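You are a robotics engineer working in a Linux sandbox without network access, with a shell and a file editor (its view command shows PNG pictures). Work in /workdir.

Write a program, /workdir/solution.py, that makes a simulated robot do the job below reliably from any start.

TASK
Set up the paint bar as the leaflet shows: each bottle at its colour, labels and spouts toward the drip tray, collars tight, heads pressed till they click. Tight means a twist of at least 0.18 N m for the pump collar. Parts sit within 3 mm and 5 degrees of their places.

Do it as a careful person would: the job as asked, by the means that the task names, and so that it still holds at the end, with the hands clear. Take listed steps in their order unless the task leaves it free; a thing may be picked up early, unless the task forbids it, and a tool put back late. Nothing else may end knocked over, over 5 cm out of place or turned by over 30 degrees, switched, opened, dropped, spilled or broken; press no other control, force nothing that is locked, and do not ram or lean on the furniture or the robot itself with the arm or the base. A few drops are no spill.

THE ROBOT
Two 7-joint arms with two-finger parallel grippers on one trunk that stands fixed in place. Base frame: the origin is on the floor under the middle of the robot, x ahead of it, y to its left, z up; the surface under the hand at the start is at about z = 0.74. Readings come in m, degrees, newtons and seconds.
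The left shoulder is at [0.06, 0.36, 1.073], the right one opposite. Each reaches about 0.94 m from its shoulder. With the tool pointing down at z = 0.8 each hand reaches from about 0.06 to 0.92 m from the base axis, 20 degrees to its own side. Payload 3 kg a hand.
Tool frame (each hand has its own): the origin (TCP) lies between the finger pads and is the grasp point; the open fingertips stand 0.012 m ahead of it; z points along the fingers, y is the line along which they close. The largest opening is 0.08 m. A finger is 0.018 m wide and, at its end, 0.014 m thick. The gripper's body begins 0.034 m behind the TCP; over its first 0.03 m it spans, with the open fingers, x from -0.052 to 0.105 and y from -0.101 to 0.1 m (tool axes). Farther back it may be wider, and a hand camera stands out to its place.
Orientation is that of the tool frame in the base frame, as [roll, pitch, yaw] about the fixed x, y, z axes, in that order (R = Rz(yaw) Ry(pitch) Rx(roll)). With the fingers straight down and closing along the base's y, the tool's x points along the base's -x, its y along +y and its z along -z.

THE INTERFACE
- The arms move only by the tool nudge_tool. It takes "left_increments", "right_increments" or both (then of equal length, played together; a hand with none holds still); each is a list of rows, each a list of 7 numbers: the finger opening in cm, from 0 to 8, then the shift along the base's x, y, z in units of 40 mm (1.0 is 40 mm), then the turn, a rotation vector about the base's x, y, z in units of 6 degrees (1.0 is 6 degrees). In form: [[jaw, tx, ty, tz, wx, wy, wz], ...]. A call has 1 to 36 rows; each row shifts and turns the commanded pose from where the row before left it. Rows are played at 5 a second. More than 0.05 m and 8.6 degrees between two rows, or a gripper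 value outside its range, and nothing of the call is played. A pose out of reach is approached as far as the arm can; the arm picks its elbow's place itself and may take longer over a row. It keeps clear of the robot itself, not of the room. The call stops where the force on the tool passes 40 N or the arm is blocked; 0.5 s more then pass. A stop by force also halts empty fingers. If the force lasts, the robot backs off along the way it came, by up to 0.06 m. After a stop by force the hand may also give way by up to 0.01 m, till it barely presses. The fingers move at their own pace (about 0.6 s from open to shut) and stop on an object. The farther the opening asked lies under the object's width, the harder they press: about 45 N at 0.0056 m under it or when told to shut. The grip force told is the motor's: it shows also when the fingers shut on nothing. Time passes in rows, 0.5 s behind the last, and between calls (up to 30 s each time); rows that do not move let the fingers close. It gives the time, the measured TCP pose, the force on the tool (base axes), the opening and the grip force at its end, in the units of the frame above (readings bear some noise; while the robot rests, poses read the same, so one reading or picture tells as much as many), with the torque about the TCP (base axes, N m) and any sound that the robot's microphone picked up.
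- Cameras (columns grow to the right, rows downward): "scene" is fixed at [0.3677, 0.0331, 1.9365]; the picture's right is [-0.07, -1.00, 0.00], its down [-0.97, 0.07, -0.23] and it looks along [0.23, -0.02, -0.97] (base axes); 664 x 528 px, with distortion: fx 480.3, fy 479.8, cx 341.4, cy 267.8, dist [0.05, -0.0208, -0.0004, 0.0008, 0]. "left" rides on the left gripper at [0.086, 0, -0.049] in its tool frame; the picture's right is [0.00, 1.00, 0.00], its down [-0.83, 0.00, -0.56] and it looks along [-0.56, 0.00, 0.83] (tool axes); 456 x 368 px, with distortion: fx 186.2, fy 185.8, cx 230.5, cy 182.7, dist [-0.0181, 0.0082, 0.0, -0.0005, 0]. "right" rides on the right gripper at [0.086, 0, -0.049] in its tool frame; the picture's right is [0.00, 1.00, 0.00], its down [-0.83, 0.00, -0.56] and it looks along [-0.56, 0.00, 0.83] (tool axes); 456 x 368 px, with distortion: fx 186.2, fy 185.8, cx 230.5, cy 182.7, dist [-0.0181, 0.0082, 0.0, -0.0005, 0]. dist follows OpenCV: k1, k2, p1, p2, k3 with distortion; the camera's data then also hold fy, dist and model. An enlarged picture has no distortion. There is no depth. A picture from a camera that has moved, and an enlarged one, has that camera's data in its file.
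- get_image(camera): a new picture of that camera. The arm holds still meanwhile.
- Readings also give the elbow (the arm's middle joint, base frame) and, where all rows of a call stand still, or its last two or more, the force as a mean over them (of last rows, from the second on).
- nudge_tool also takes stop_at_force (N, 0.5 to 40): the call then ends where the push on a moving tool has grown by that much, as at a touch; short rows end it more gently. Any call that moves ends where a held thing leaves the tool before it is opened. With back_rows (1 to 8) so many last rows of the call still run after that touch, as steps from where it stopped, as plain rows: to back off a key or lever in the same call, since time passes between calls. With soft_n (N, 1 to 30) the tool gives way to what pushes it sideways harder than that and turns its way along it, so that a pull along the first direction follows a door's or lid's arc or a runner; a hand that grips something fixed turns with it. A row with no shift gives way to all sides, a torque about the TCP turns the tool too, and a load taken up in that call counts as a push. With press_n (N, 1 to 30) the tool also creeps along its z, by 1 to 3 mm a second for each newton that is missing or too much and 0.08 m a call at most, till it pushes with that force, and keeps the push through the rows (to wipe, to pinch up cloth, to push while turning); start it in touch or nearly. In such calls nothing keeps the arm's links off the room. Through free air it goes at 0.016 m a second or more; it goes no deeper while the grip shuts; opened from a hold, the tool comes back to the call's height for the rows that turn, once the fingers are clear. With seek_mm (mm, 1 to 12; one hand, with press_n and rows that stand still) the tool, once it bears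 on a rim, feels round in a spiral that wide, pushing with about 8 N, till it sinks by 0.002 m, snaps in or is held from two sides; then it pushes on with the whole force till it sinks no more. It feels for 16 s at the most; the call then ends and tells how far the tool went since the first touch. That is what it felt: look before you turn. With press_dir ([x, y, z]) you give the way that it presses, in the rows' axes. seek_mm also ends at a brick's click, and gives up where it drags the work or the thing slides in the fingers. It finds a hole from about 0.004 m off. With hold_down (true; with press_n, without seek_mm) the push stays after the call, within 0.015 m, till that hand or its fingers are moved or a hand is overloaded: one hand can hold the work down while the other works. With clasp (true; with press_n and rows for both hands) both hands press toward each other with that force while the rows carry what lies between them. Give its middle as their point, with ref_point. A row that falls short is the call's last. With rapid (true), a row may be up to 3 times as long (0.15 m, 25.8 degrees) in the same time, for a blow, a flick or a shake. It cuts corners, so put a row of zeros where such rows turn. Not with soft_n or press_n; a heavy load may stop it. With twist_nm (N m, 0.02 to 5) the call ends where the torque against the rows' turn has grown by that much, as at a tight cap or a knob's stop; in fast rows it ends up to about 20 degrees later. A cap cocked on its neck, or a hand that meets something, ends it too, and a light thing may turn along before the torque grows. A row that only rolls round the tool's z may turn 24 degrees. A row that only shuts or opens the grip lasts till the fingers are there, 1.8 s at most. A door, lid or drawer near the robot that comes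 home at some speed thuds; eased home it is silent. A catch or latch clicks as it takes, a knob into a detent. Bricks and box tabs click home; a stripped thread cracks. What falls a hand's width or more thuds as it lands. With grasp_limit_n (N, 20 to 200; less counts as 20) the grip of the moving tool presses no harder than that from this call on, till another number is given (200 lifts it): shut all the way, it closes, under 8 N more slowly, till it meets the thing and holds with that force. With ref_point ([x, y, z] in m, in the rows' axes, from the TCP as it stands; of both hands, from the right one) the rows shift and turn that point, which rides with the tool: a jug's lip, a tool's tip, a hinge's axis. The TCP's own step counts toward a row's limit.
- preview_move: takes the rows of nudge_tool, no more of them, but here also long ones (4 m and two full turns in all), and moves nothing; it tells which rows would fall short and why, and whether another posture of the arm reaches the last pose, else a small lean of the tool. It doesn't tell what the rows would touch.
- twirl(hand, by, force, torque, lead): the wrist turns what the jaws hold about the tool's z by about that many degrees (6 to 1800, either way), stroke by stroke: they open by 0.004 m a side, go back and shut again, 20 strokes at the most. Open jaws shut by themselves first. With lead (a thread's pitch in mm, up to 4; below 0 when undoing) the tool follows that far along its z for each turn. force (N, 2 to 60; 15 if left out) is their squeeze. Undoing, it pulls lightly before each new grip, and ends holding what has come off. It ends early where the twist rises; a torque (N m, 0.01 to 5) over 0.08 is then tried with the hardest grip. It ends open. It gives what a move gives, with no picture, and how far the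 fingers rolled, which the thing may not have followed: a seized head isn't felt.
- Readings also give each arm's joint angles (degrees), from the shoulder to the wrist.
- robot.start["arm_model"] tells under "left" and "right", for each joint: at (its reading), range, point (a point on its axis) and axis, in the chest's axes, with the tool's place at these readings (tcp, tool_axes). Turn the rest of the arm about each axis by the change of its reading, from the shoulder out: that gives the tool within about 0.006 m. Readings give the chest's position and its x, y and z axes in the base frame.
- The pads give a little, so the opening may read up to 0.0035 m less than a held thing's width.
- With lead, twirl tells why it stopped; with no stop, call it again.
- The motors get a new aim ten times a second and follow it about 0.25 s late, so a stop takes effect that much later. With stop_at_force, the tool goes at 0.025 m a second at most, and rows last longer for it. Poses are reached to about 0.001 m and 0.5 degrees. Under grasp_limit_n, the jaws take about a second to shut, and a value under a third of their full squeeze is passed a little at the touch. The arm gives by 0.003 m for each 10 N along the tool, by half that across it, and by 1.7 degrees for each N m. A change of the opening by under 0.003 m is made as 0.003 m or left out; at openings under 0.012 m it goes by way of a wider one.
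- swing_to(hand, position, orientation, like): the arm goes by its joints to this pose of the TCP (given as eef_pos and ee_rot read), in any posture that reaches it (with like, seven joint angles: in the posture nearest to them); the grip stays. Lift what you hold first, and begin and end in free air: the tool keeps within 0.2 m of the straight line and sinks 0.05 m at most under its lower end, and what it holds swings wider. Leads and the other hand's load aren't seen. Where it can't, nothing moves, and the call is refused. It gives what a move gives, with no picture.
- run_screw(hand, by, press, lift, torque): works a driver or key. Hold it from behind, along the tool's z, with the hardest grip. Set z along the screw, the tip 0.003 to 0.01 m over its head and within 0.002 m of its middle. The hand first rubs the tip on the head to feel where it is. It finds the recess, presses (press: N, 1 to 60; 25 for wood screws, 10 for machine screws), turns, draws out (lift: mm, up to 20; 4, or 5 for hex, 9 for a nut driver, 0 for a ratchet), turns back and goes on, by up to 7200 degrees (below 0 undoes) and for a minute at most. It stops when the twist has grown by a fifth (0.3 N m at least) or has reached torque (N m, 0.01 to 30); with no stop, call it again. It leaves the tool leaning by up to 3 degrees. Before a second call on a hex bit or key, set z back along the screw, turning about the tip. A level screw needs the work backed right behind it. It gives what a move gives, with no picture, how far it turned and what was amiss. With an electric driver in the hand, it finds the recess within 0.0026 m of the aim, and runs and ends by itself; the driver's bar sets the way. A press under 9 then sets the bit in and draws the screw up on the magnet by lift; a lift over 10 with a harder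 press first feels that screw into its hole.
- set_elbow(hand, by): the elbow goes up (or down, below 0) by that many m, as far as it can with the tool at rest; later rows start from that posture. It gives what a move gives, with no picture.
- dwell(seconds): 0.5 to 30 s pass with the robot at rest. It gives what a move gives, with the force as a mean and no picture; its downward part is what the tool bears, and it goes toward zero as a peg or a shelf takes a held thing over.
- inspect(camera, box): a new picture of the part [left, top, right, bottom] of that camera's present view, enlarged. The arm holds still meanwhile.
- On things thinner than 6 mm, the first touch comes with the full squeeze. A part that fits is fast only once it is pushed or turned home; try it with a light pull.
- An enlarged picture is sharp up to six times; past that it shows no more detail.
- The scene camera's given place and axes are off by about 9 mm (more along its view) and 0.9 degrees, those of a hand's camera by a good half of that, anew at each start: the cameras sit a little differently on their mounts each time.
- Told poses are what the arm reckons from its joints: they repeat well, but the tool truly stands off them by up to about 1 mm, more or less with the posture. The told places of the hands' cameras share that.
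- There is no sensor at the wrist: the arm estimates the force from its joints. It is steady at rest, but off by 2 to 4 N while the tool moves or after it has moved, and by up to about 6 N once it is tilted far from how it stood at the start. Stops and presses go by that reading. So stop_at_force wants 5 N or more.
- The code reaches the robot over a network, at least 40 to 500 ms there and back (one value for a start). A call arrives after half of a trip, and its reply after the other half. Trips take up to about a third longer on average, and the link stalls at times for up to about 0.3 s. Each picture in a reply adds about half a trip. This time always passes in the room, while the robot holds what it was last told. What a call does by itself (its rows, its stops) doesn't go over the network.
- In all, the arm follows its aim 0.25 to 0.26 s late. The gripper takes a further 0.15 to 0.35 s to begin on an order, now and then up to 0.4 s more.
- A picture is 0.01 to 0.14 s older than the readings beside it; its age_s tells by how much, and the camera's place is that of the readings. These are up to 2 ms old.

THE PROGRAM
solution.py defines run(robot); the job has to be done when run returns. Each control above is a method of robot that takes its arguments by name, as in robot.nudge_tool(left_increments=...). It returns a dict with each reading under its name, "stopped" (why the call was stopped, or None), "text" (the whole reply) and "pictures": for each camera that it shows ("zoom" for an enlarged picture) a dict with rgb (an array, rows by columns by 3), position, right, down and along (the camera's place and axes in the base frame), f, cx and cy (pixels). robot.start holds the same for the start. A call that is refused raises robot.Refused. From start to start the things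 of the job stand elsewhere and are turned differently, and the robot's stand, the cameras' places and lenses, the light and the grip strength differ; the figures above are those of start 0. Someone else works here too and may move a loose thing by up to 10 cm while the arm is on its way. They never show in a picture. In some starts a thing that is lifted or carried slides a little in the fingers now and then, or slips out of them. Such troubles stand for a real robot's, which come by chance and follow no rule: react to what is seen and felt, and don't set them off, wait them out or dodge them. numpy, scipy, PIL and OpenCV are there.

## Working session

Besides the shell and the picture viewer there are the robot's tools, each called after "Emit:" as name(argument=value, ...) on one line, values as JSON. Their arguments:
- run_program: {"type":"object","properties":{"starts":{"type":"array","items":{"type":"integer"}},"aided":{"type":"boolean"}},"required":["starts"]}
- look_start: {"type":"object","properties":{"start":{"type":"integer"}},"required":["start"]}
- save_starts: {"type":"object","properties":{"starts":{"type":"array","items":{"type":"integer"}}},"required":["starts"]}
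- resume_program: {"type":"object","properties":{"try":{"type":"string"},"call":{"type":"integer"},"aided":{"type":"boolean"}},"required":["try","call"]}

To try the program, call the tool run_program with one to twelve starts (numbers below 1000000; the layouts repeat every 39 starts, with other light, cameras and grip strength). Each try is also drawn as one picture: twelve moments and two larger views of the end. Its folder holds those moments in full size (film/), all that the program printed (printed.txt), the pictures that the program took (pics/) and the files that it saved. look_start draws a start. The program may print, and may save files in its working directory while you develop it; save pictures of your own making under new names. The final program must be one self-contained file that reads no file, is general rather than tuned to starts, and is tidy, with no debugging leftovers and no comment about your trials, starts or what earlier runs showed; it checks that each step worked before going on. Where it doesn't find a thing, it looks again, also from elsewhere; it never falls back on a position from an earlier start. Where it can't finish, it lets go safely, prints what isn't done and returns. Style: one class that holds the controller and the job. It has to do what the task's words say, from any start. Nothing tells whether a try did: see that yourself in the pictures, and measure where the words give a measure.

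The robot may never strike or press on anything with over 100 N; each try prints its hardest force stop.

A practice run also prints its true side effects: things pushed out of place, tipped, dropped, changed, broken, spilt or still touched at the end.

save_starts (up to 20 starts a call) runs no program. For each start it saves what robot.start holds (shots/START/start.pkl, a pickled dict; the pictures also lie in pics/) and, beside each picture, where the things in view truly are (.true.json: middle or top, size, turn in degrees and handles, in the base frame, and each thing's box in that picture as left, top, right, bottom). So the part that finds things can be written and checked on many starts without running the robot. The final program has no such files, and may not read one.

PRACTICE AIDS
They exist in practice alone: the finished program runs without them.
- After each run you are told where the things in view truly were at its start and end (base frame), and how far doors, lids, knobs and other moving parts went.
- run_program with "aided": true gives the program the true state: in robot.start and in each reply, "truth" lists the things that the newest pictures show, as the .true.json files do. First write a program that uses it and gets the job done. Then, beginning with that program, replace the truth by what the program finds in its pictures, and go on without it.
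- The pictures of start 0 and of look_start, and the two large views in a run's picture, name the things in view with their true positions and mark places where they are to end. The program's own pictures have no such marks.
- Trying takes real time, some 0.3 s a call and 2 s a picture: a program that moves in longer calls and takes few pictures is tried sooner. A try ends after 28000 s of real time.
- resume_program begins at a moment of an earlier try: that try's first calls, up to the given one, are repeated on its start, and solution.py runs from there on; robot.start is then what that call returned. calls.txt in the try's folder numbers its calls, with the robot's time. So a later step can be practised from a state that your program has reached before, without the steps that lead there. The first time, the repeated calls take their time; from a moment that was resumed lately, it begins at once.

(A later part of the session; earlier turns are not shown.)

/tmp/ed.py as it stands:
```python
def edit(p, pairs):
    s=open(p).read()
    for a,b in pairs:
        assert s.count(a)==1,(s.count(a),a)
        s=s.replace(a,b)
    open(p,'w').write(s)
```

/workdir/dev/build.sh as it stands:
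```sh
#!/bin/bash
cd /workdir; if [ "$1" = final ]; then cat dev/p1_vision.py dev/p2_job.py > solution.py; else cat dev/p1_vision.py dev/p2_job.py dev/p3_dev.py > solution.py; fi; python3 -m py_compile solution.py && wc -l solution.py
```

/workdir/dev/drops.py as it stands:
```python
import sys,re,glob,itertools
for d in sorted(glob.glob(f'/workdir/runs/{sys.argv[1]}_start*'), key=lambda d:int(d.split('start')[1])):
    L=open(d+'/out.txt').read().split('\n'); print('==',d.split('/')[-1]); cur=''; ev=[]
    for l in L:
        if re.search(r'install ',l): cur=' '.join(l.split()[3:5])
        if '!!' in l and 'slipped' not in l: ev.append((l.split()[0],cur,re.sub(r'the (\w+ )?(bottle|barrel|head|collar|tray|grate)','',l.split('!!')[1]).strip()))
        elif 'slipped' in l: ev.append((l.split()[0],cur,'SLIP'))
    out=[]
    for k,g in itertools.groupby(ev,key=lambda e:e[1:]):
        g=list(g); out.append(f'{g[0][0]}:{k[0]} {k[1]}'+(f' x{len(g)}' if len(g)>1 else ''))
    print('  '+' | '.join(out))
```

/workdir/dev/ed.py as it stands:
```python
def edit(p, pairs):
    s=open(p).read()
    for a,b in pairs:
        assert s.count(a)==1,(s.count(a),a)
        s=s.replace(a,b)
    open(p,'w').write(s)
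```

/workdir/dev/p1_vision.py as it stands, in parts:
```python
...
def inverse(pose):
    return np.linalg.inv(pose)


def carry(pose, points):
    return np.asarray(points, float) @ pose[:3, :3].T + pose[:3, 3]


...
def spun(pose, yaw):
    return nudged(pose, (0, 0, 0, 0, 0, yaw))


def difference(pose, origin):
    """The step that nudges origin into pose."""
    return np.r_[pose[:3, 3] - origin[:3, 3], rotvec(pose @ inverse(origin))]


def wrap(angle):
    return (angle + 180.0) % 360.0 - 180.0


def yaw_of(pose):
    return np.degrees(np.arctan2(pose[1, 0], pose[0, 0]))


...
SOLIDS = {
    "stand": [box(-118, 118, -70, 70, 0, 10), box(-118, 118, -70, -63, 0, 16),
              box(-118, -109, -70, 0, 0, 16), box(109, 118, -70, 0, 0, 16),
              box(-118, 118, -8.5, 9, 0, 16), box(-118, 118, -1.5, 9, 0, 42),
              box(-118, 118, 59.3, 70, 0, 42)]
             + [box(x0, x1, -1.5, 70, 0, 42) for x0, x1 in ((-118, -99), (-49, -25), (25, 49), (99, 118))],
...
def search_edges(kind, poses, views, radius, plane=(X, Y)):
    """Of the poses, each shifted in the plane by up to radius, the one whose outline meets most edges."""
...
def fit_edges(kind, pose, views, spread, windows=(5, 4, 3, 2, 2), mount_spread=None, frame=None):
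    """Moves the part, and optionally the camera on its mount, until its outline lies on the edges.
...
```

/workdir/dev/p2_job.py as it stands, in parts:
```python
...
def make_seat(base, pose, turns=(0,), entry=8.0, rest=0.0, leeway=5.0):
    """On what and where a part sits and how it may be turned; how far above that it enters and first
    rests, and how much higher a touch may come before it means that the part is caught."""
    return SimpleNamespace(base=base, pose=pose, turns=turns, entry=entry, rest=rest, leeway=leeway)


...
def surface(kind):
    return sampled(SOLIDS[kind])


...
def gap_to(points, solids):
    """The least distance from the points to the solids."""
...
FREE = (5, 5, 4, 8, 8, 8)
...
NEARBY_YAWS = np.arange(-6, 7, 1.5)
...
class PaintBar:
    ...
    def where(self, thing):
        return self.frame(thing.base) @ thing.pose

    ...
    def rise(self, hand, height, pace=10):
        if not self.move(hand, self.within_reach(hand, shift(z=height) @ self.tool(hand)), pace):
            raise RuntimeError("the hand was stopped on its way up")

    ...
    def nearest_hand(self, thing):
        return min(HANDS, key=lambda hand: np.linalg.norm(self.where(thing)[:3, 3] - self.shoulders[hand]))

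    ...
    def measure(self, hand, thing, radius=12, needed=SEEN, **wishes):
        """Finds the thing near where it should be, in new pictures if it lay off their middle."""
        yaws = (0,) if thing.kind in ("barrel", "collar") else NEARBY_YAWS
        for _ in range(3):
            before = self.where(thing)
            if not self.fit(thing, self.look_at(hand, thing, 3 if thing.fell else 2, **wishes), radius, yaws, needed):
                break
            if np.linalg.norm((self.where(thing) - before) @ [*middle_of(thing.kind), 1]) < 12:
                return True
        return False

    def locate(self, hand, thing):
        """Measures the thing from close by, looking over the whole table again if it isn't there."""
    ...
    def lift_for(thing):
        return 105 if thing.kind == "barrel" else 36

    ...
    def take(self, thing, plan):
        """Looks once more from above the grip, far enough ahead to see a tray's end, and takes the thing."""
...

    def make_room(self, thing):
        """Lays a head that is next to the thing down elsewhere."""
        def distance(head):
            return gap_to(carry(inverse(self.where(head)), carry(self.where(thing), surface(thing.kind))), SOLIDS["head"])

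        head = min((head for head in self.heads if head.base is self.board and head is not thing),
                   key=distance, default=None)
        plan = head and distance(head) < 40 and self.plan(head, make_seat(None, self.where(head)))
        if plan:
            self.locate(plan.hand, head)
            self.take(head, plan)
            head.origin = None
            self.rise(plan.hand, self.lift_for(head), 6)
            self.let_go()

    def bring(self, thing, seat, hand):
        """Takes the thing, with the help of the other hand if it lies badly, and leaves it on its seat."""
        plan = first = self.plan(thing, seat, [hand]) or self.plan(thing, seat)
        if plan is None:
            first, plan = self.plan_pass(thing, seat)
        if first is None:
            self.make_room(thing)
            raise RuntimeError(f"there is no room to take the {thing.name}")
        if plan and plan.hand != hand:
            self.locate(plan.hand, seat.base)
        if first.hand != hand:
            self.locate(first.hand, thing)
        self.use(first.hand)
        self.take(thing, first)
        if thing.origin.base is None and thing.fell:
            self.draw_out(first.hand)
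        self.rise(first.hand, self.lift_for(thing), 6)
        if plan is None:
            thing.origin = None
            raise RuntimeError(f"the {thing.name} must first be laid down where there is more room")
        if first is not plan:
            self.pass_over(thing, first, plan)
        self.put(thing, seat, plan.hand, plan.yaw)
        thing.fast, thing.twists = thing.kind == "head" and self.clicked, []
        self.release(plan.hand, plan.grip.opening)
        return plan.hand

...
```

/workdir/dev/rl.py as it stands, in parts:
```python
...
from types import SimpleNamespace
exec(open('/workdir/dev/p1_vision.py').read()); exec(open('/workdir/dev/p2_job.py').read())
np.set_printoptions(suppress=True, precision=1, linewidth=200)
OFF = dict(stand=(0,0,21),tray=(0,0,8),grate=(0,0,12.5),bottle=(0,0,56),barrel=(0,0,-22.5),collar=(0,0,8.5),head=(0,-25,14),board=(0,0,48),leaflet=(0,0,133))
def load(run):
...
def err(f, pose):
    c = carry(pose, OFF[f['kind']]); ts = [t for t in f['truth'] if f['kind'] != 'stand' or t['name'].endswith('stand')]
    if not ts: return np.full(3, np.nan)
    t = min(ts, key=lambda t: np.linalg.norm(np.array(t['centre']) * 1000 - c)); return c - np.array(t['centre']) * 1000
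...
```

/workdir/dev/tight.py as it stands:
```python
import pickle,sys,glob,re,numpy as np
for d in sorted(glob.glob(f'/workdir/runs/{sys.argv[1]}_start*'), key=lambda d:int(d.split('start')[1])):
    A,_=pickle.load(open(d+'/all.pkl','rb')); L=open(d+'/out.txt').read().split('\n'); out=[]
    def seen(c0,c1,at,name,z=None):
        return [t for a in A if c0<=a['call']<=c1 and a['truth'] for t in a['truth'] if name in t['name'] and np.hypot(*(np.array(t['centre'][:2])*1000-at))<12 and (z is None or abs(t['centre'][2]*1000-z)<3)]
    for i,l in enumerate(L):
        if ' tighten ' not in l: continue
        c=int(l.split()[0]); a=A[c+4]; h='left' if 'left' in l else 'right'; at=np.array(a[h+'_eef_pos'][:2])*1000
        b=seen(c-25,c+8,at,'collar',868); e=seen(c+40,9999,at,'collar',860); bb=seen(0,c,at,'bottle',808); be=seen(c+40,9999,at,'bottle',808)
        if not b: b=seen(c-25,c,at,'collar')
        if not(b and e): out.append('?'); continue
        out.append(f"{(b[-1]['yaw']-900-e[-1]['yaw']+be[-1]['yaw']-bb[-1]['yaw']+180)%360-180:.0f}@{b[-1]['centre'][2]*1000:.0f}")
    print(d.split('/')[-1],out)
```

```bash
cd /workdir; python3 - <<'E'
exec(open('dev/ed.py').read())
s=open('dev/p2_job.py').read()
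a=s.index('    def make_room(self, thing):'); b=s.index('    def bring(self, thing, seat, hand):')
s=s[:a]+'''    def make_room(self, thing):
        """Lifts a head that is next to the thing off its peg, to be laid down elsewhere."""
        for head in self.heads:
            gap = gap_to(carry(inverse(self.where(head)) @ self.where(thing), surface(thing.kind)), SOLIDS["head"])
            if head.base is self.board and head is not thing and gap < 40:
                hand = self.nearest_hand(head)
                self.locate(hand, head)
                plan = self.plan(head, make_seat(None, self.where(head)), [hand])
                if plan:
                    self.take(head, plan)
                    head.origin = None
                    return self.rise(hand, self.lift_for(head), 6)

'''+s[b:]
open('dev/p2_job.py','w').write(s)
edit('dev/p2_job.py', [("""        yaws = (0,) if thing.kind in ("barrel", "collar") else NEARBY_YAWS
""","""        yaws = {"barrel": (0,), "collar": (0,), "head": range(-180, 180, 4)}.get(thing.kind, NEARBY_YAWS)
""")])
E
cat > dev/headyaw.py <<'E'
exec(open('/workdir/dev/rl.py').read()); import glob, time, multiprocessing as mp
def one(run):
    cv2.setNumThreads(1); F,shot,shots=load(run); first={}; out=[]
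    for f in F.values():
        if f['kind']=='head' and len(f['views']) in (2,3) and f['args'][0][0]!=FREE: first.setdefault(tuple(c for c,_,_ in f['views']),f)
    for f in first.values():
        try: views=f['V']()
        except TypeError: continue
        t0=time.time(); res=[]
        for yaws in (NEARBY_YAWS,range(-180,180,4)):
            rough=search_edges('head',[spun(f['prior'],y) for y in yaws],views,12); fine=search_edges('head',[spun(rough,y/4) for y in yaws],views,4)
            res.append(max((fit_edges('head',p,views,*f['args'][0]) for p in (f['prior'],rough,fine)),key=lambda r:r.share))
        d=difference(res[1].pose,res[0].pose)
        t=min(f['truth'],key=lambda t:np.linalg.norm(np.array(t['centre'])*1000-carry(res[1].pose,OFF['head'])))
        out.append((run,f['n'],np.abs(d).max(),res[0].share,res[1].share,res[1].weakest,wrap(yaw_of(res[1].pose)-t['yaw']),err(f,res[1].pose),time.time()-t0))
    return out
if __name__=='__main__':
    runs=[d.split('/')[-2] for d in sorted(glob.glob('/workdir/runs/03[23]_start*/fits.pkl')+glob.glob('/workdir/runs/029_start*/fits.pkl'))]
    with mp.Pool(2) as P: R=sum(P.map(one,runs,1),[])
    print(len(R),'time',np.mean([r[-1] for r in R]))
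    for r in R:
        if r[2]>1 and r[4]>.45: print(r[0],r[1],'d %.0f q %.2f -> %.2f/%.2f dyaw %.0f'%r[2:7],r[7])
E
python3 dev/headyaw.py
```

```text
176 time 2.0667028657414694
029_start13 917 d 2 q 0.77 -> 0.77/0.70 dyaw 0 [-0.2  0.7  0. ]
032_start6 1165 d 2 q 0.72 -> 0.64/0.59 dyaw 1 [-0.3  0.   0.1]
033_start1 569 d 4 q 0.74 -> 0.98/0.88 dyaw -1 [ 1.6 -0.1 -1. ]
```

```bash
cd /workdir; awk 'length>120{print FILENAME": "FNR}' dev/p1_vision.py dev/p2_job.py
dev/build.sh
```

```text
1944 solution.py
```

Emit:
run_program(starts=[79,80,81,83,86,88,89,91,93,94,95,96], aided=true)

```text
start 79: the program ran to its end; ended at 1904 s after 900 calls; force stops 0; side effects: none; picture: runs/034_start79/film.png
truly, at the start (base frame, m): paint bar stand middle [0.523, 0.002, 0.761], turned -178.0 degrees; square yellow paint bottle middle [0.443, 0.186, 0.796], turned 75.0 degrees; pump barrel middle [0.87, -0.153, 0.813], turned -64.0 degrees; square blue paint bottle middle [0.703, 0.192, 0.796], turned -26.0 degrees; pump barrel middle [0.901, -0.216, 0.813], turned -64.0 degrees; square green paint bottle middle [0.58, 0.237, 0.796], turned -68.0 degrees; pump barrel middle [0.931, -0.279, 0.813], turned -64.0 degrees; drip tray middle [0.799, 0.243, 0.748], turned -89.0 degrees; steel grate middle [0.586, 0.362, 0.752], turned -176.0 degrees; pump collar middle [0.56, -0.18, 0.748], turned -35.0 degrees; pump head middle [0.776, -0.199, 0.774], turned -64.0 degrees; pump collar middle [0.533, -0.272, 0.748], turned -135.0 degrees; pump head middle [0.806, -0.262, 0.774], turned -64.0 degrees; pump collar middle [0.639, -0.476, 0.748], turned 87.0 degrees; pump head middle [0.837, -0.325, 0.774], turned -64.0 degrees; paint bar leaflet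 middle [0.951, 0.283, 0.873], turned -87.0 degrees
truly, at the end (base frame, m): paint bar stand middle [0.52, 0.002, 0.761], turned -148.0 degrees; square yellow paint bottle middle [0.602, 0.012, 0.808], turned -148.0 degrees; pump barrel middle [0.602, 0.012, 0.841], turned -59.0 degrees; square blue paint bottle middle [0.539, -0.027, 0.808], turned -148.0 degrees; pump barrel middle [0.54, -0.027, 0.841], turned -59.0 degrees; square green paint bottle middle [0.476, -0.066, 0.808], turned -148.0 degrees; pump barrel middle [0.477, -0.066, 0.841], turned -29.0 degrees; drip tray middle [0.502, 0.032, 0.758], turned -148.0 degrees; steel grate middle [0.501, 0.033, 0.766], turned -149.0 degrees; pump collar middle [0.602, 0.012, 0.86], turned 136.0 degrees; pump head middle [0.588, 0.033, 0.905], turned -148.0 degrees; pump collar middle [0.476, -0.066, 0.86], turned 56.0 degrees; pump head middle [0.526, -0.006, 0.905], turned -149.0 degrees; pump collar middle [0.539, -0.027, 0.86], turned -62.0 degrees; pump head middle [0.463, -0.045, 0.905], turned -148.0 degrees
The paint bar is set up.

start 80: the program ran to its end; ended at 1939 s after 953 calls; force stops 0; side effects: none; picture: runs/034_start80/film.png
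truly, at the start (base frame, m): paint bar stand middle [0.696, 0.084, 0.761], turned 100.0 degrees; square yellow paint bottle middle [0.597, 0.335, 0.796], turned 11.0 degrees; pump barrel middle [0.853, -0.114, 0.813], turned -65.0 degrees; square blue paint bottle middle [0.553, 0.432, 0.796], turned -168.0 degrees; pump barrel middle [0.883, -0.177, 0.813], turned -65.0 degrees; square green paint bottle middle [0.468, 0.329, 0.796], turned 4.0 degrees; pump barrel middle [0.913, -0.241, 0.813], turned -65.0 degrees; drip tray middle [0.792, 0.422, 0.748], turned -92.0 degrees; steel grate middle [0.695, 0.423, 0.752], turned -79.0 degrees; pump collar middle [0.504, 0.08, 0.748], turned -31.0 degrees; pump head middle [0.758, -0.159, 0.774], turned -65.0 degrees; pump collar middle [0.585, -0.147, 0.748], turned -76.0 degrees; pump head middle [0.788, -0.222, 0.774], turned -65.0 degrees; pump collar middle [0.718, -0.355, 0.752], turned -32.0 degrees; pump head middle [0.818, -0.286, 0.774], turned -65.0 degrees; paint bar leaflet middle [0.96, 0.307, 0.873], turned -90.0 degrees
truly, at the end (base frame, m): paint bar stand middle [0.661, 0.06, 0.761], turned 100.0 degrees; square yellow paint bottle middle [0.64, -0.019, 0.808], turned 100.0 degrees; pump barrel middle [0.641, -0.019, 0.841], turned -48.0 degrees; square blue paint bottle middle [0.628, 0.055, 0.808], turned 100.0 degrees; pump barrel middle [0.628, 0.055, 0.841], turned -81.0 degrees; square green paint bottle middle [0.615, 0.127, 0.808], turned 100.0 degrees; pump barrel middle [0.615, 0.127, 0.841], turned -81.0 degrees; drip tray middle [0.696, 0.065, 0.758], turned 100.0 degrees; steel grate middle [0.696, 0.064, 0.766], turned -80.0 degrees; pump collar middle [0.628, 0.055, 0.86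], turned 142.0 degrees; pump head middle [0.665, -0.015, 0.905], turned 100.0 degrees; pump collar middle [0.64, -0.019, 0.86], turned 100.0 degrees; pump head middle [0.652, 0.059, 0.906], turned 100.0 degrees; pump collar middle [0.615, 0.127, 0.86], turned -178.0 degrees; pump head middle [0.64, 0.131, 0.905], turned 99.0 degrees
the collar has moved
The paint bar is set up.

start 81: the program ran to its end; ended at 1568 s after 883 calls; force stops 0; side effects: none; picture: runs/034_start81/film.png
truly, at the start (base frame, m): paint bar stand middle [0.746, 0.056, 0.761], turned 99.0 degrees; square yellow paint bottle middle [0.594, 0.383, 0.796], turned -139.0 degrees; pump barrel middle [0.903, -0.218, 0.813], turned -107.0 degrees; square blue paint bottle middle [0.476, 0.392, 0.796], turned -37.0 degrees; pump barrel middle [0.883, -0.285, 0.813], turned -107.0 degrees; square green paint bottle middle [0.662, 0.292, 0.796], turned 164.0 degrees; pump barrel middle [0.862, -0.352, 0.813], turned -107.0 degrees; drip tray middle [0.767, 0.318, 0.748], turned -108.0 degrees; steel grate middle [0.622, 0.514, 0.752], turned 158.0 degrees; pump collar middle [0.574, -0.115, 0.748], turned -21.0 degrees; pump head middle [0.803, -0.187, 0.774], turned -107.0 degrees; pump collar middle [0.681, -0.193, 0.752], turned 156.0 degrees; pump head middle [0.782, -0.254, 0.774], turned -107.0 degrees; pump collar middle [0.495, -0.297, 0.748], turned 11.0 degrees; pump head middle [0.762, -0.321, 0.774], turned -107.0 degrees; drying board middle [0.794, -0.258, 0.788], turned -107.0 degrees
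truly, at the end (base frame, m): paint bar stand middle [0.6, 0.079, 0.761], turned 99.0 degrees; square yellow paint bottle middle [0.579, 0.001, 0.808], turned 99.0 degrees; pump barrel middle [0.579, 0.001, 0.841], turned -82.0 degrees; square blue paint bottle middle [0.567, 0.075, 0.808], turned 99.0 degrees; pump barrel middle [0.568, 0.075, 0.841], turned -83.0 degrees; square green paint bottle middle [0.556, 0.148, 0.808], turned 98.0 degrees; pump barrel middle [0.556, 0.148, 0.841], turned -51.0 degrees; drip tray middle [0.637, 0.084, 0.758], turned 99.0 degrees; steel grate middle [0.637, 0.085, 0.766], turned 99.0 degrees; pump collar middle [0.567, 0.075, 0.86], turned 154.0 degrees; pump head middle [0.604, 0.005, 0.905], turned 98.0 degrees; pump collar middle [0.556, 0.148, 0.86], turned -10.0 degrees; pump head middle [0.593, 0.079, 0.905], turned 99.0 degrees; pump collar middle [0.579, 0.001, 0.86], turned -147.0 degrees; pump head middle [0.58, 0.152, 0.905], turned 99.0 degrees
The paint bar is set up.

start 83: the program ran to its end; ended at 1880 s after 938 calls; force stops 0; side effects: none; picture: runs/034_start83/film.png
truly, at the start (base frame, m): paint bar stand middle [0.731, 0.0, 0.761], turned -16.0 degrees; square yellow paint bottle middle [0.598, 0.349, 0.796], turned -115.0 degrees; pump barrel middle [0.833, -0.192, 0.813], turned -82.0 degrees; square blue paint bottle middle [0.458, 0.396, 0.796], turned -7.0 degrees; pump barrel middle [0.843, -0.261, 0.813], turned -82.0 degrees; square green paint bottle middle [0.59, 0.196, 0.796], turned 85.0 degrees; pump barrel middle [0.853, -0.33, 0.813], turned -82.0 degrees; drip tray middle [0.799, 0.3, 0.748], turned -99.0 degrees; steel grate middle [0.693,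 0.347, 0.752], turned 103.0 degrees; pump collar middle [0.512, -0.031, 0.748], turned 15.0 degrees; pump head middle [0.729, -0.207, 0.774], turned -82.0 degrees; pump collar middle [0.427, -0.14, 0.748], turned -49.0 degrees; pump head middle [0.739, -0.276, 0.774], turned -82.0 degrees; pump collar middle [0.505, -0.319, 0.748], turned 91.0 degrees; pump head middle [0.749, -0.345, 0.774], turned -82.0 degrees; paint bar leaflet middle [0.964, 0.33, 0.873], turned -90.0 degrees
truly, at the end (base frame, m): paint bar stand middle [0.641, 0.02, 0.761], turned -61.0 degrees; square yellow paint bottle middle [0.636, 0.102, 0.808], turned -61.0 degrees; pump barrel middle [0.636, 0.102, 0.841], turned -62.0 degrees; square blue paint bottle middle [0.672, 0.036, 0.808], turned -61.0 degrees; pump barrel middle [0.672, 0.037, 0.841], turned -86.0 degrees; square green paint bottle middle [0.707, -0.028, 0.808], turned -61.0 degrees; pump barrel middle [0.707, -0.029, 0.841], turned -29.0 degrees; drip tray middle [0.61, 0.003, 0.758], turned -61.0 degrees; steel grate middle [0.611, 0.003, 0.766], turned 119.0 degrees; pump collar middle [0.707, -0.028, 0.86], turned 159.0 degrees; pump head middle [0.614, 0.09, 0.905], turned -61.0 degrees; pump collar middle [0.672, 0.036, 0.86], turned 113.0 degrees; pump head middle [0.651, 0.025, 0.905], turned -61.0 degrees; pump collar middle [0.636, 0.102, 0.86], turned -72.0 degrees; pump head middle [0.685, -0.041, 0.905], turned -61.0 degrees
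the stand has moved
The paint bar is set up.

start 86: the program ran to its end; ended at 1967 s after 982 calls; force stops 0; side effects: none; picture: runs/034_start86/film.png
truly, at the start (base frame, m): paint bar stand middle [0.763, -0.017, 0.761], turned 180.0 degrees; square yellow paint bottle middle [0.629, 0.368, 0.796], turned -39.0 degrees; pump barrel middle [0.878, -0.157, 0.813], turned -70.0 degrees; square blue paint bottle middle [0.436, 0.318, 0.796], turned 133.0 degrees; pump barrel middle [0.902, -0.223, 0.813], turned -70.0 degrees; square green paint bottle middle [0.729, 0.202, 0.796], turned -65.0 degrees; pump barrel middle [0.927, -0.289, 0.813], turned -70.0 degrees; drip tray middle [0.832, 0.326, 0.748], turned -90.0 degrees; steel grate middle [0.759, 0.378, 0.752], turned 84.0 degrees; pump collar middle [0.571, -0.039, 0.748], turned -50.0 degrees; pump head middle [0.779, -0.194, 0.774], turned -70.0 degrees; pump collar middle [0.597, -0.131, 0.748], turned 127.0 degrees; pump head middle [0.804, -0.26, 0.774], turned -70.0 degrees; pump collar middle [0.544, -0.334, 0.748], turned 27.0 degrees; pump head middle [0.828, -0.325, 0.774], turned -70.0 degrees; drying board middle [0.816, -0.255, 0.788], turned -70.0 degrees
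truly, at the end (base frame, m): paint bar stand middle [0.58, 0.14, 0.761], turned 135.0 degrees; square yellow paint bottle middle [0.608, 0.063, 0.808], turned 136.0 degrees; pump barrel middle [0.608, 0.063, 0.841], turned -46.0 degrees; square blue paint bottle middle [0.556, 0.116, 0.808], turned 135.0 degrees; pump barrel middle [0.556, 0.116, 0.841], turned -46.0 degrees; square green paint bottle middle [0.503, 0.169, 0.808], turned 134.0 degrees; pump barrel middle [0.504, 0.169, 0.841], turned -48.0 degrees; drip tray middle [0.604, 0.165, 0.758], turned 135.0 degrees; steel grate middle [0.603, 0.166, 0.766], turned 135.0 degrees; pump collar middle [0.556, 0.116, 0.86], turned 139.0 degrees; pump head middle [0.626, 0.081, 0.905], turned 134.0 degrees; pump collar middle [0.608, 0.063, 0.86], turned -60.0 degrees; pump head middle [0.574, 0.134, 0.905], turned 135.0 degrees; pump collar middle [0.503, 0.169, 0.86], turned -127.0 degrees; pump head middle [0.522, 0.186, 0.906], turned 134.0 degrees
the tray has slipped out of the fingers
the collar has moved
The paint bar is set up.

start 88: the program ran to its end; ended at 1877 s after 946 calls; force stops 0; side effects: none; picture: runs/034_start88/film.png
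truly, at the start (base frame, m): paint bar stand middle [0.881, -0.118, 0.761], turned -171.0 degrees; square yellow paint bottle middle [0.5, 0.171, 0.796], turned -60.0 degrees; pump barrel middle [0.658, -0.179, 0.813], turned -113.0 degrees; square blue paint bottle middle [0.549, 0.298, 0.796], turned -16.0 degrees; pump barrel middle [0.631, -0.244, 0.813], turned -113.0 degrees; square green paint bottle middle [0.725, 0.047, 0.796], turned -112.0 degrees; pump barrel middle [0.604, -0.308, 0.813], turned -113.0 degrees; drip tray middle [0.81, 0.254, 0.748], turned -89.0 degrees; steel grate middle [0.7, 0.278, 0.752], turned -70.0 degrees; pump collar middle [0.584, -0.084, 0.752], turned 49.0 degrees; pump head middle [0.561, -0.138, 0.774], turned -113.0 degrees; pump collar middle [0.438, -0.177, 0.754], turned 29.0 degrees; pump head middle [0.534, -0.203, 0.774], turned -113.0 degrees; pump collar middle [0.55, -0.421, 0.748], turned -3.0 degrees; pump head middle [0.507, -0.268, 0.774], turned -113.0 degrees; drying board middle [0.545, -0.208, 0.788], turned -113.0 degrees
truly, at the end (base frame, m): paint bar stand middle [0.439, 0.039, 0.761], turned -175.0 degrees; square yellow paint bottle middle [0.517, 0.012, 0.808], turned -175.0 degrees; pump barrel middle [0.517, 0.012, 0.841], turned -88.0 degrees; square blue paint bottle middle [0.443, 0.005, 0.808], turned -175.0 degrees; pump barrel middle [0.443, 0.004, 0.841], turned -85.0 degrees; square green paint bottle middle [0.368, -0.002, 0.808], turned -175.0 degrees; pump barrel middle [0.368, -0.002, 0.841], turned -56.0 degrees; drip tray middle [0.436, 0.075, 0.758], turned -174.0 degrees; steel grate middle [0.436, 0.076, 0.766], turned -174.0 degrees; pump collar middle [0.443, 0.005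, 0.86], turned -154.0 degrees; pump head middle [0.515, 0.037, 0.905], turned -175.0 degrees; pump collar middle [0.517, 0.012, 0.86], turned -155.0 degrees; pump head middle [0.441, 0.029, 0.906], turned -175.0 degrees; pump collar middle [0.368, -0.002, 0.86], turned -149.0 degrees; pump head middle [0.366, 0.023, 0.905], turned -176.0 degrees
The paint bar is set up.

start 89: the program ran to its end; ended at 2151 s after 1054 calls; force stops 0; side effects: none; picture: runs/034_start89/film.png
truly, at the start (base frame, m): paint bar stand middle [0.706, 0.054, 0.761], turned -3.0 degrees; square yellow paint bottle middle [0.546, 0.364, 0.796], turned 160.0 degrees; pump barrel middle [0.856, -0.103, 0.813], turned -77.0 degrees; square blue paint bottle middle [0.705, 0.372, 0.796], turned 66.0 degrees; pump barrel middle [0.871, -0.171, 0.813], turned -77.0 degrees; square green paint bottle middle [0.497, 0.187, 0.796], turned -164.0 degrees; pump barrel middle [0.886, -0.239, 0.813], turned -77.0 degrees; drip tray middle [0.797, 0.302, 0.748], turned -87.0 degrees; steel grate middle [0.629, 0.31, 0.752], turned -89.0 degrees; pump collar middle [0.464, -0.128, 0.748], turned 136.0 degrees; pump head middle [0.753, -0.126, 0.774], turned -77.0 degrees; pump collar middle [0.692, -0.211, 0.754], turned -77.0 degrees; pump head middle [0.768, -0.194, 0.774], turned -77.0 degrees; pump collar middle [0.574, -0.252, 0.748], turned 79.0 degrees; pump head middle [0.784, -0.262, 0.774], turned -77.0 degrees; drying board middle [0.781, -0.191, 0.788], turned -77.0 degrees
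truly, at the end (base frame, m): paint bar stand middle [0.581, 0.04, 0.761], turned 12.0 degrees; square yellow paint bottle middle [0.502, 0.057, 0.808], turned 13.0 degrees; square blue paint bottle middle [0.573, 0.073, 0.808], turned 12.0 degrees; square green paint bottle middle [0.646, 0.089, 0.808], turned 12.0 degrees; pump barrel middle [0.646, 0.089, 0.841], turned -49.0 degrees; drip tray middle [0.589, 0.005, 0.758], turned -168.0 degrees; steel grate middle [0.589, 0.004, 0.766], turned -168.0 degrees; pump collar middle [0.646, 0.089, 0.86], turned -43.0 degrees; pump head middle [0.507, 0.034, 0.905], turned 13.0 degrees; pump collar middle [0.502, 0.057, 0.86], turned 126.0 degrees; pump head middle [0.579, 0.048, 0.905], turned 13.0 degrees; pump collar middle [0.573, 0.073, 0.86], turned -95.0 degrees; pump head middle [0.652, 0.064, 0.905], turned 13.0 degrees
the blue bottle has slipped out of the fingers
the collar has moved
The paint bar is set up.

start 91: the program ran to its end; ended at 2471 s after 1115 calls; force stops 0; side effects: none; picture: runs/034_start91/film.png
truly, at the start (base frame, m): paint bar stand middle [0.729, 0.068, 0.761], turned -55.0 degrees; square yellow paint bottle middle [0.468, 0.361, 0.796], turned 107.0 degrees; pump barrel middle [0.809, -0.216, 0.813], turned -97.0 degrees; square blue paint bottle middle [0.575, 0.467, 0.796], turned 151.0 degrees; pump barrel middle [0.8, -0.286, 0.813], turned -97.0 degrees; square green paint bottle middle [0.562, 0.267, 0.796], turned -30.0 degrees; pump barrel middle [0.791, -0.355, 0.813], turned -97.0 degrees; drip tray middle [0.774, 0.346, 0.748], turned -101.0 degrees; steel grate middle [0.668, 0.357, 0.752], turned 77.0 degrees; pump collar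 middle [0.554, -0.027, 0.748], turned 35.0 degrees; pump head middle [0.705, -0.203, 0.774], turned -97.0 degrees; pump collar middle [0.463, -0.153, 0.748], turned -39.0 degrees; pump head middle [0.696, -0.272, 0.774], turned -97.0 degrees; pump collar middle [0.617, -0.287, 0.754], turned 164.0 degrees; pump head middle [0.687, -0.342, 0.774], turned -97.0 degrees; drying board middle [0.709, -0.274, 0.788], turned -97.0 degrees
truly, at the end (base frame, m): paint bar stand middle [0.641, 0.06, 0.761], turned -56.0 degrees; square yellow paint bottle middle [0.627, 0.14, 0.808], turned -56.0 degrees; pump barrel middle [0.627, 0.14, 0.841], turned -62.0 degrees; square blue paint bottle middle [0.669, 0.08, 0.808], turned -56.0 degrees; pump barrel middle [0.669, 0.08, 0.841], turned -59.0 degrees; square green paint bottle middle [0.711, 0.019, 0.808], turned -55.0 degrees; pump barrel middle [0.711, 0.019, 0.841], turned -56.0 degrees; drip tray middle [0.611, 0.04, 0.758], turned -56.0 degrees; steel grate middle [0.611, 0.039, 0.766], turned 124.0 degrees; pump collar middle [0.711, 0.019, 0.86], turned -158.0 degrees; pump head middle [0.606, 0.126, 0.905], turned -56.0 degrees; pump collar middle [0.627, 0.14, 0.86], turned 159.0 degrees; pump head middle [0.649, 0.066, 0.905], turned -54.0 degrees; pump collar middle [0.669, 0.08, 0.86], turned 2.0 degrees; pump head middle [0.691, 0.005, 0.905], turned -55.0 degrees
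the green bottle has slipped out of the fingers
the head has slipped out of the fingers
The paint bar is set up.

start 93: the program ran to its end; ended at 1811 s after 936 calls; force stops 0; side effects: none; picture: runs/034_start93/film.png
truly, at the start (base frame, m): paint bar stand middle [0.644, 0.132, 0.761], turned -64.0 degrees; square yellow paint bottle middle [0.492, 0.383, 0.796], turned 71.0 degrees; pump barrel middle [0.834, -0.111, 0.813], turned -93.0 degrees; square blue paint bottle middle [0.482, 0.505, 0.796], turned -63.0 degrees; pump barrel middle [0.831, -0.181, 0.813], turned -93.0 degrees; square green paint bottle middle [0.605, 0.323, 0.796], turned -73.0 degrees; pump barrel middle [0.827, -0.251, 0.813], turned -93.0 degrees; drip tray middle [0.782, 0.487, 0.748], turned -62.0 degrees; steel grate middle [0.608, 0.512, 0.752], turned -84.0 degrees; pump collar middle [0.479, -0.028, 0.748], turned -78.0 degrees; pump head middle [0.729, -0.106, 0.774], turned -93.0 degrees; pump collar middle [0.651, -0.132, 0.754], turned -3.0 degrees; pump head middle [0.725, -0.176, 0.774], turned -93.0 degrees; pump collar middle [0.638, -0.295, 0.753], turned -42.0 degrees; pump head middle [0.722, -0.246, 0.774], turned -93.0 degrees; drying board middle [0.738, -0.176, 0.788], turned -93.0 degrees
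truly, at the end (base frame, m): paint bar stand middle [0.561, 0.12, 0.761], turned -50.0 degrees; square yellow paint bottle middle [0.539, 0.199, 0.808], turned -50.0 degrees; pump barrel middle [0.539, 0.2, 0.841], turned -51.0 degrees; square blue paint bottle middle [0.587, 0.141, 0.808], turned -50.0 degrees; pump barrel middle [0.587, 0.141, 0.841], turned -50.0 degrees; square green paint bottle middle [0.635, 0.086, 0.808], turned -49.0 degrees; pump barrel middle [0.636, 0.085, 0.841], turned -48.0 degrees; drip tray middle [0.533, 0.097, 0.758], turned -50.0 degrees; steel grate middle [0.533, 0.098, 0.766], turned -50.0 degrees; pump collar middle [0.635, 0.086, 0.86], turned 96.0 degrees; pump head middle [0.52, 0.183, 0.905], turned -49.0 degrees; pump collar middle [0.587, 0.141, 0.86], turned 167.0 degrees; pump head middle [0.568, 0.125, 0.905], turned -49.0 degrees; pump collar middle [0.539, 0.199, 0.86], turned 170.0 degrees; pump head middle [0.616, 0.069, 0.904], turned -50.0 degrees
the grate has slipped out of the fingers
The paint bar is set up.

start 94: the program ran to its end; ended at 1684 s after 892 calls; force stops 0; side effects: none; picture: runs/034_start94/film.png
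truly, at the start (base frame, m): paint bar stand middle [0.678, 0.097, 0.761], turned -43.0 degrees; square yellow paint bottle middle [0.48, 0.281, 0.796], turned -154.0 degrees; pump barrel middle [0.785, -0.12, 0.813], turned -90.0 degrees; square blue paint bottle middle [0.478, 0.511, 0.796], turned 100.0 degrees; pump barrel middle [0.785, -0.19, 0.813], turned -90.0 degrees; square green paint bottle middle [0.588, 0.374, 0.796], turned -52.0 degrees; pump barrel middle [0.785, -0.26, 0.813], turned -90.0 degrees; drip tray middle [0.794, 0.424, 0.748], turned -97.0 degrees; steel grate middle [0.706, 0.398, 0.752], turned -92.0 degrees; pump collar middle [0.494, 0.046, 0.748], turned -149.0 degrees; pump head middle [0.68, -0.12, 0.774], turned -90.0 degrees; pump collar middle [0.437, -0.19, 0.748], turned -140.0 degrees; pump head middle [0.68, -0.19, 0.774], turned -90.0 degrees; pump collar middle [0.616, -0.345, 0.748], turned 104.0 degrees; pump head middle [0.68, -0.26, 0.774], turned -90.0 degrees; drying board middle [0.693, -0.19, 0.788], turned -90.0 degrees
truly, at the end (base frame, m): paint bar stand middle [0.6, 0.079, 0.761], turned -73.0 degrees; square yellow paint bottle middle [0.612, 0.16, 0.808], turned -73.0 degrees; pump barrel middle [0.612, 0.161, 0.841], turned -72.0 degrees; square blue paint bottle middle [0.633, 0.089, 0.808], turned -73.0 degrees; pump barrel middle [0.634, 0.089, 0.841], turned -74.0 degrees; square green paint bottle middle [0.655, 0.019, 0.808], turned -73.0 degrees; pump barrel middle [0.655, 0.019, 0.841], turned -73.0 degrees; drip tray middle [0.567, 0.067, 0.758], turned -73.0 degrees; steel grate middle [0.566, 0.068, 0.766], turned -73.0 degrees; pump collar middle [0.655, 0.019, 0.86], turned -2.0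 degrees; pump head middle [0.588, 0.153, 0.905], turned -73.0 degrees; pump collar middle [0.612, 0.16, 0.86], turned 52.0 degrees; pump head middle [0.61, 0.081, 0.905], turned -73.0 degrees; pump collar middle [0.633, 0.089, 0.86], turned -58.0 degrees; pump head middle [0.631, 0.012, 0.905], turned -73.0 degrees
The paint bar is set up.

start 95: the program ran to its end; ended at 1907 s after 961 calls; force stops 0; side effects: none; picture: runs/034_start95/film.png
truly, at the start (base frame, m): paint bar stand middle [0.641, 0.106, 0.761], turned 62.0 degrees; square yellow paint bottle middle [0.466, 0.346, 0.796], turned 10.0 degrees; pump barrel middle [0.792, -0.137, 0.813], turned -86.0 degrees; square blue paint bottle middle [0.611, 0.455, 0.796], turned -3.0 degrees; pump barrel middle [0.797, -0.207, 0.813], turned -86.0 degrees; square green paint bottle middle [0.712, 0.292, 0.796], turned 6.0 degrees; pump barrel middle [0.803, -0.276, 0.813], turned -86.0 degrees; drip tray middle [0.804, 0.383, 0.748], turned -84.0 degrees; steel grate middle [0.696, 0.473, 0.752], turned -80.0 degrees; pump collar middle [0.511, -0.079, 0.748], turned 90.0 degrees; pump head middle [0.687, -0.145, 0.774], turned -86.0 degrees; pump collar middle [0.615, -0.221, 0.754], turned -86.0 degrees; pump head middle [0.692, -0.215, 0.774], turned -86.0 degrees; pump collar middle [0.498, -0.226, 0.748], turned -54.0 degrees; pump head middle [0.698, -0.285, 0.774], turned -86.0 degrees; drying board middle [0.705, -0.214, 0.788], turned -86.0 degrees
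truly, at the end (base frame, m): paint bar stand middle [0.52, 0.12, 0.761], turned 77.0 degrees; square yellow paint bottle middle [0.471, 0.055, 0.808], turned 77.0 degrees; pump barrel middle [0.471, 0.055, 0.841], turned -44.0 degrees; square blue paint bottle middle [0.488, 0.127, 0.808], turned 77.0 degrees; pump barrel middle [0.487, 0.128, 0.841], turned -44.0 degrees; square green paint bottle middle [0.503, 0.199, 0.808], turned 78.0 degrees; pump barrel middle [0.503, 0.199, 0.841], turned -57.0 degrees; drip tray middle [0.555, 0.112, 0.758], turned -103.0 degrees; steel grate middle [0.555, 0.112, 0.766], turned -103.0 degrees; pump collar middle [0.503, 0.199, 0.86], turned -97.0 degrees; pump head middle [0.496, 0.05, 0.905], turned 78.0 degrees; pump collar middle [0.488, 0.127, 0.86], turned 108.0 degrees; pump head middle [0.512, 0.122, 0.906], turned 78.0 degrees; pump collar middle [0.471, 0.055, 0.86], turned 142.0 degrees; pump head middle [0.527, 0.194, 0.905], turned 77.0 degrees
the yellow bottle has slipped out of the fingers
The paint bar is set up.

start 96: the program ran to its end; ended at 2169 s after 975 calls; force stops 0; side effects: none; picture: runs/034_start96/film.png
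truly, at the start (base frame, m): paint bar stand middle [0.864, -0.02, 0.761], turned 172.0 degrees; square yellow paint bottle middle [0.48, 0.171, 0.796], turned 116.0 degrees; pump barrel middle [0.785, -0.17, 0.813], turned -90.0 degrees; square blue paint bottle middle [0.668, 0.35, 0.796], turned 37.0 degrees; pump barrel middle [0.785, -0.24, 0.813], turned -90.0 degrees; square green paint bottle middle [0.564, 0.246, 0.796], turned -9.0 degrees; pump barrel middle [0.785, -0.31, 0.813], turned -90.0 degrees; drip tray middle [0.774, 0.345, 0.748], turned -87.0 degrees; steel grate middle [0.65, 0.145, 0.752], turned -170.0 degrees; pump collar middle [0.488, -0.148, 0.748], turned 88.0 degrees; pump head middle [0.68, -0.17, 0.774], turned -90.0 degrees; pump collar middle [0.435, -0.218, 0.748], turned 83.0 degrees; pump head middle [0.68, -0.24, 0.774], turned -90.0 degrees; pump collar middle [0.765, -0.429, 0.748], turned -23.0 degrees; pump head middle [0.68, -0.31, 0.774], turned -90.0 degrees; drying board middle [0.693, -0.24, 0.788], turned -90.0 degrees
truly, at the end (base frame, m): paint bar stand middle [0.442, -0.02, 0.761], turned -144.0 degrees; square yellow paint bottle middle [0.522, -0.003, 0.808], turned -144.0 degrees; pump barrel middle [0.523, -0.003, 0.841], turned -52.0 degrees; square blue paint bottle middle [0.462, -0.047, 0.808], turned -144.0 degrees; pump barrel middle [0.462, -0.047, 0.841], turned -85.0 degrees; square green paint bottle middle [0.403, -0.091, 0.808], turned -144.0 degrees; pump barrel middle [0.403, -0.091, 0.841], turned -53.0 degrees; drip tray middle [0.421, 0.008, 0.758], turned -144.0 degrees; steel grate middle [0.421, 0.007, 0.766], turned -144.0 degrees; pump collar middle [0.462, -0.047, 0.86],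 turned -98.0 degrees; pump head middle [0.508, 0.017, 0.905], turned -143.0 degrees; pump collar middle [0.522, -0.004, 0.86], turned -85.0 degrees; pump head middle [0.447, -0.027, 0.906], turned -143.0 degrees; pump collar middle [0.403, -0.091, 0.86], turned 180.0 degrees; pump head middle [0.388, -0.071, 0.905], turned -144.0 degrees
the tray has moved
The paint bar is set up.
```

```bash
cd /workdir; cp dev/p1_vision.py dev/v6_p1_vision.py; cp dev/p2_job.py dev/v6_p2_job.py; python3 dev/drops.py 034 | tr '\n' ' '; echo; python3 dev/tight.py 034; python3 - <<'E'
import pickle
A,S=pickle.load(open('/workdir/runs/034_start89/all.pkl','rb'))
for a in A[::-1]:
    b=[t['centre'] for t in a.get('truth') or [] if 'barrel' in t['name']]
    if len(b)==3: print(a['call'],len(A),b); break
E
```

```text
== 034_start79    == 034_start80   645:collar10 has moved == 034_start81    == 034_start83   62:tray3 the stand has moved == 034_start86   127:tray3 SLIP | 569:collar9 has moved == 034_start88    == 034_start89   246:blue bottle6 SLIP | 515:collar8 has moved == 034_start91   276:green bottle7 SLIP | 848:head14 SLIP == 034_start93   159:grate4 SLIP == 034_start94    == 034_start95   196:yellow bottle5 SLIP == 034_start96   141:tray3 has moved 
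034_start79 ['-12@868', '11@868', '17@868']
034_start80 ['11@868', '10@868', '12@868']
034_start81 ['-84@867', '-9@868', '15@868']
034_start83 ['-60@868', '-61@868', '-32@868']
034_start86 ['-13@868', '-37@868', '11@868']
034_start88 ['9@868', '10@868', '12@868']
034_start89 ['-38@868', '10@868', '10@868']
034_start91 ['-36@868', '-7@868', '16@868']
034_start93 ['-13@868', '10@868', '16@868']
034_start94 ['-35@868', '12@868', '-84@867']
034_start95 ['12@868', '11@868', '13@868']
034_start96 ['-83@867', '12@868', '13@868']
1054 1054 [[0.501, 0.058, 0.841], [0.574, 0.072, 0.841], [0.646, 0.089, 0.841]]
```

View /workdir/runs/034_start89/film.png

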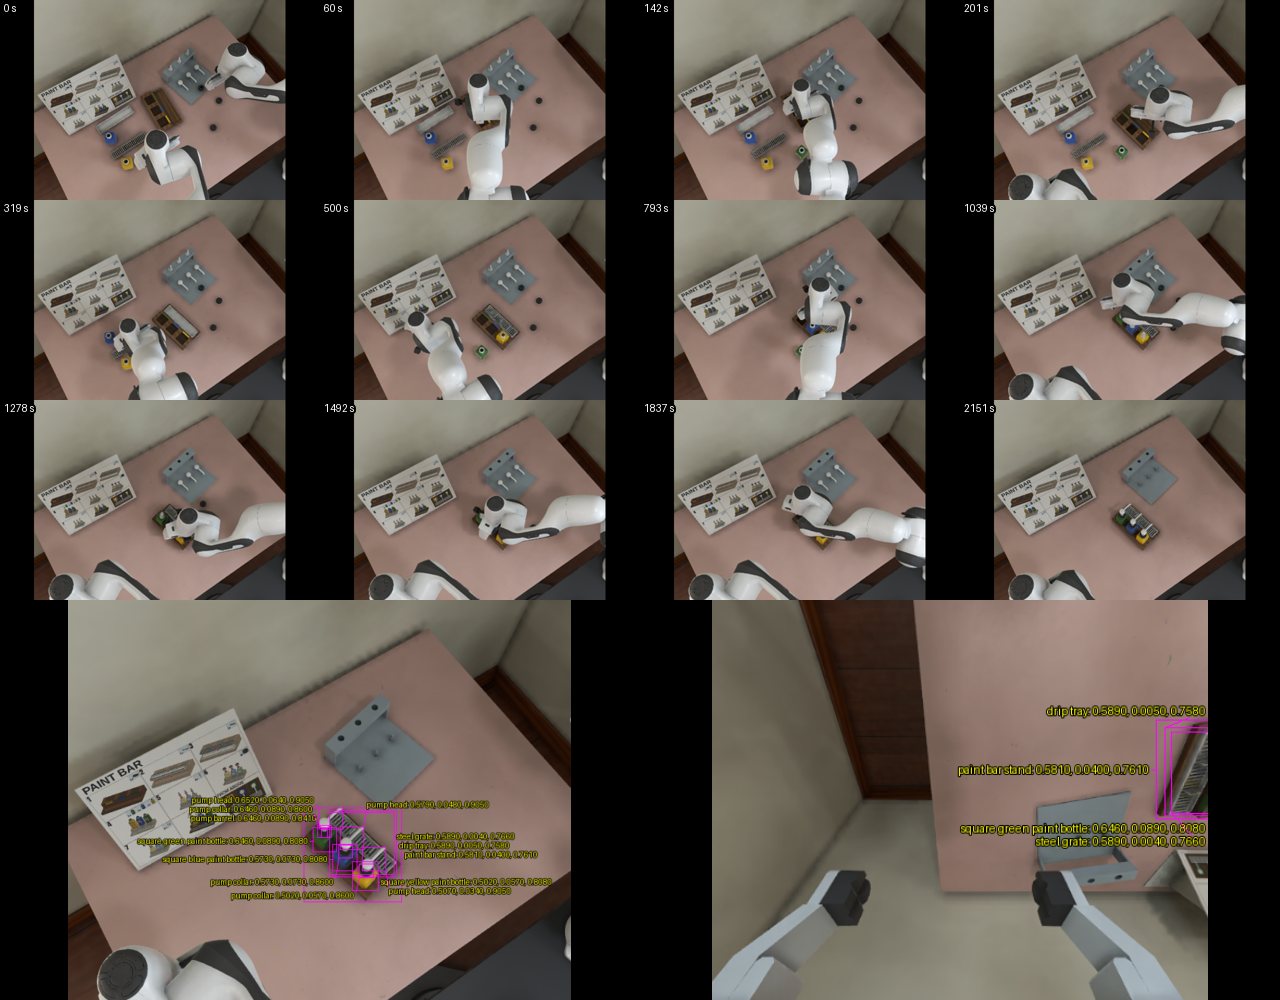

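```bash
cd /workdir; cat dev/tight.py; grep -h twists runs/034_start83/out.txt runs/034_start94/out.txt | cut -c1-260; python3 - <<'E'
import pickle
A,S=pickle.load(open('/workdir/runs/034_start83/all.pkl','rb'))
L=[l for l in open('/workdir/runs/034_start83/out.txt') if 'tighten' in l or 'twists' in l]
a,b=int(L[0].split()[0]),int(L[1].split()[0])
print(A[a]['text'][:900])
for r in A[a-12:b+12]:
    c=[(t['centre'],t['yaw']) for t in r.get('truth') or [] if 'collar' in t['name'] and t['centre'][2]>.85]
    if c and r['name'] in('inspect','get_image'): print(r['call'],r['name'],c)
E
```

```text
import pickle,sys,glob,re,numpy as np
for d in sorted(glob.glob(f'/workdir/runs/{sys.argv[1]}_start*'), key=lambda d:int(d.split('start')[1])):
    A,_=pickle.load(open(d+'/all.pkl','rb')); L=open(d+'/out.txt').read().split('\n'); out=[]
    def seen(c0,c1,at,name,z=None):
        return [t for a in A if c0<=a['call']<=c1 and a['truth'] for t in a['truth'] if name in t['name'] and np.hypot(*(np.array(t['centre'][:2])*1000-at))<12 and (z is None or abs(t['centre'][2]*1000-z)<3)]
    for i,l in enumerate(L):
        if ' tighten ' not in l: continue
        c=int(l.split()[0]); a=A[c+4]; h='left' if 'left' in l else 'right'; at=np.array(a[h+'_eef_pos'][:2])*1000
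        b=seen(c-25,c+8,at,'collar',868); e=seen(c+40,9999,at,'collar',860); bb=seen(0,c,at,'bottle',808); be=seen(c+40,9999,at,'bottle',808)
        if not b: b=seen(c-25,c,at,'collar')
        if not(b and e): out.append('?'); continue
        out.append(f"{(b[-1]['yaw']-900-e[-1]['yaw']+be[-1]['yaw']-bb[-1]['yaw']+180)%360-180:.0f}@{b[-1]['centre'][2]*1000:.0f}")
    print(d.split('/')[-1],out)
542  1124     twists -1 -8 3 -8 -1 -10 -6 -10 -19 -3 -12 -2 -23 14 16 6 -8 -22 -12 -6 -3 -10 2 -18 -7 -10 2 -10 3 19 -5 -29 -24 5 -9 -9 -15 48 -1 5 30
652  1335     twists 1 -21 -4 -6 -5 -2 5 -2 -2 3 -5 -16 1 -9 -5 -2 -1 9 -7 -7 17 4 -8 5 -1 -22 2 -11 -7 8 -14 -8 5 7 -21 -15 4 0 36 20 6 30
767  1558     twists -12 -4 -19 -2 -2 6 7 5 -17 -1 -1 -20 -9 -6 -28 -6 -13 -15 3 -3 -15 -5 -15 -22 -9 -15 -9 -20 -28 -16 -6 -20 -8 -13 -7 -28 4 0 29 22 26
505   975     twists 26 46 20 45 35 31 19 19 25 34 22 22 13 21 36 20 11 17 21 29 21 32 46 38 32 23 25 32 11 33 14 17 32 24 25 14 5 47 56 45 51
622  1189     twists -7 -5 -5 5 -5 -6 -3 -7 -8 -3 -16 -2 -2 4 4 -4 -5 -2 -7 0 -4 -2 4 15 -8 -2 -6 10 -7 1 -11 1 -14 8 1 6 -3 9 43 48 8
731  1391     twists 5 9 -2 -1 -15 8 2 2 3 -5 7 -7 6 -3 8 -2 4 -6 -5 -8 3 7 -3 -6 5 -8 12 5 2 4 12 2 11 2 0 7 3 4 45 64 19
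t: 975.2
left_eef_pos: [0.4696, 0.5298, 1.1198]
left_ee_rot: [179.7, 0.1, -179.8]
left_wrist_force: [-1.1, -0.2, 1.2]
left_ft_torque: [0.08, -0.1, -0.24]
left_width: 0.0799
left_gripper_force: 0.0
left_joint angles: [-22.7, -20.1, 0.3, 132.8, -0.2, 67.2, -22.2]
left_elbow: [0.031, 0.347, 1.398]
right_eef_pos: [0.637, 0.1007, 0.9121]
right_ee_rot: [179.9, 0.0, 47.7]
right_wrist_force: [-0.5, 0.5, 1.8]
right_ft_torque: [0.08, 0.11, -0.15]
right_width: 0.0478
right_gripper_force: 0.1
right_joint angles: [14.3, 49.7, 35.1, 75.8, -29.4, 63.5, -174.9]
right_elbow: [0.3239, -0.244, 1.2259]
right joints allow a turn about the tool's z of: [320.0, -40.0]
chest position: [0.0, 0.0003, 1.0728]
chest axes: [[1.0, 0.0, 0.0], [0.0, 1.0, 0.0], [0.0, 0.0, 1.0]]
453 inspect [([0.635, 0.102, 0.933], 120.0)]
454 inspect [([0.635, 0.102, 0.933], 120.0)]
455 inspect [([0.635, 0.102, 0.933], 120.0)]
544 inspect [([0.636, 0.101, 0.86], -72.0)]
546 inspect [([0.636, 0.101, 0.86], -72.0)]
548 inspect [([0.636, 0.101, 0.86], -72.0)]
550 inspect [([0.636, 0.101, 0.86], -72.0)]
552 inspect [([0.636, 0.101, 0.86], -72.0)]
554 inspect [([0.636, 0.101, 0.86], -72.0)]
```

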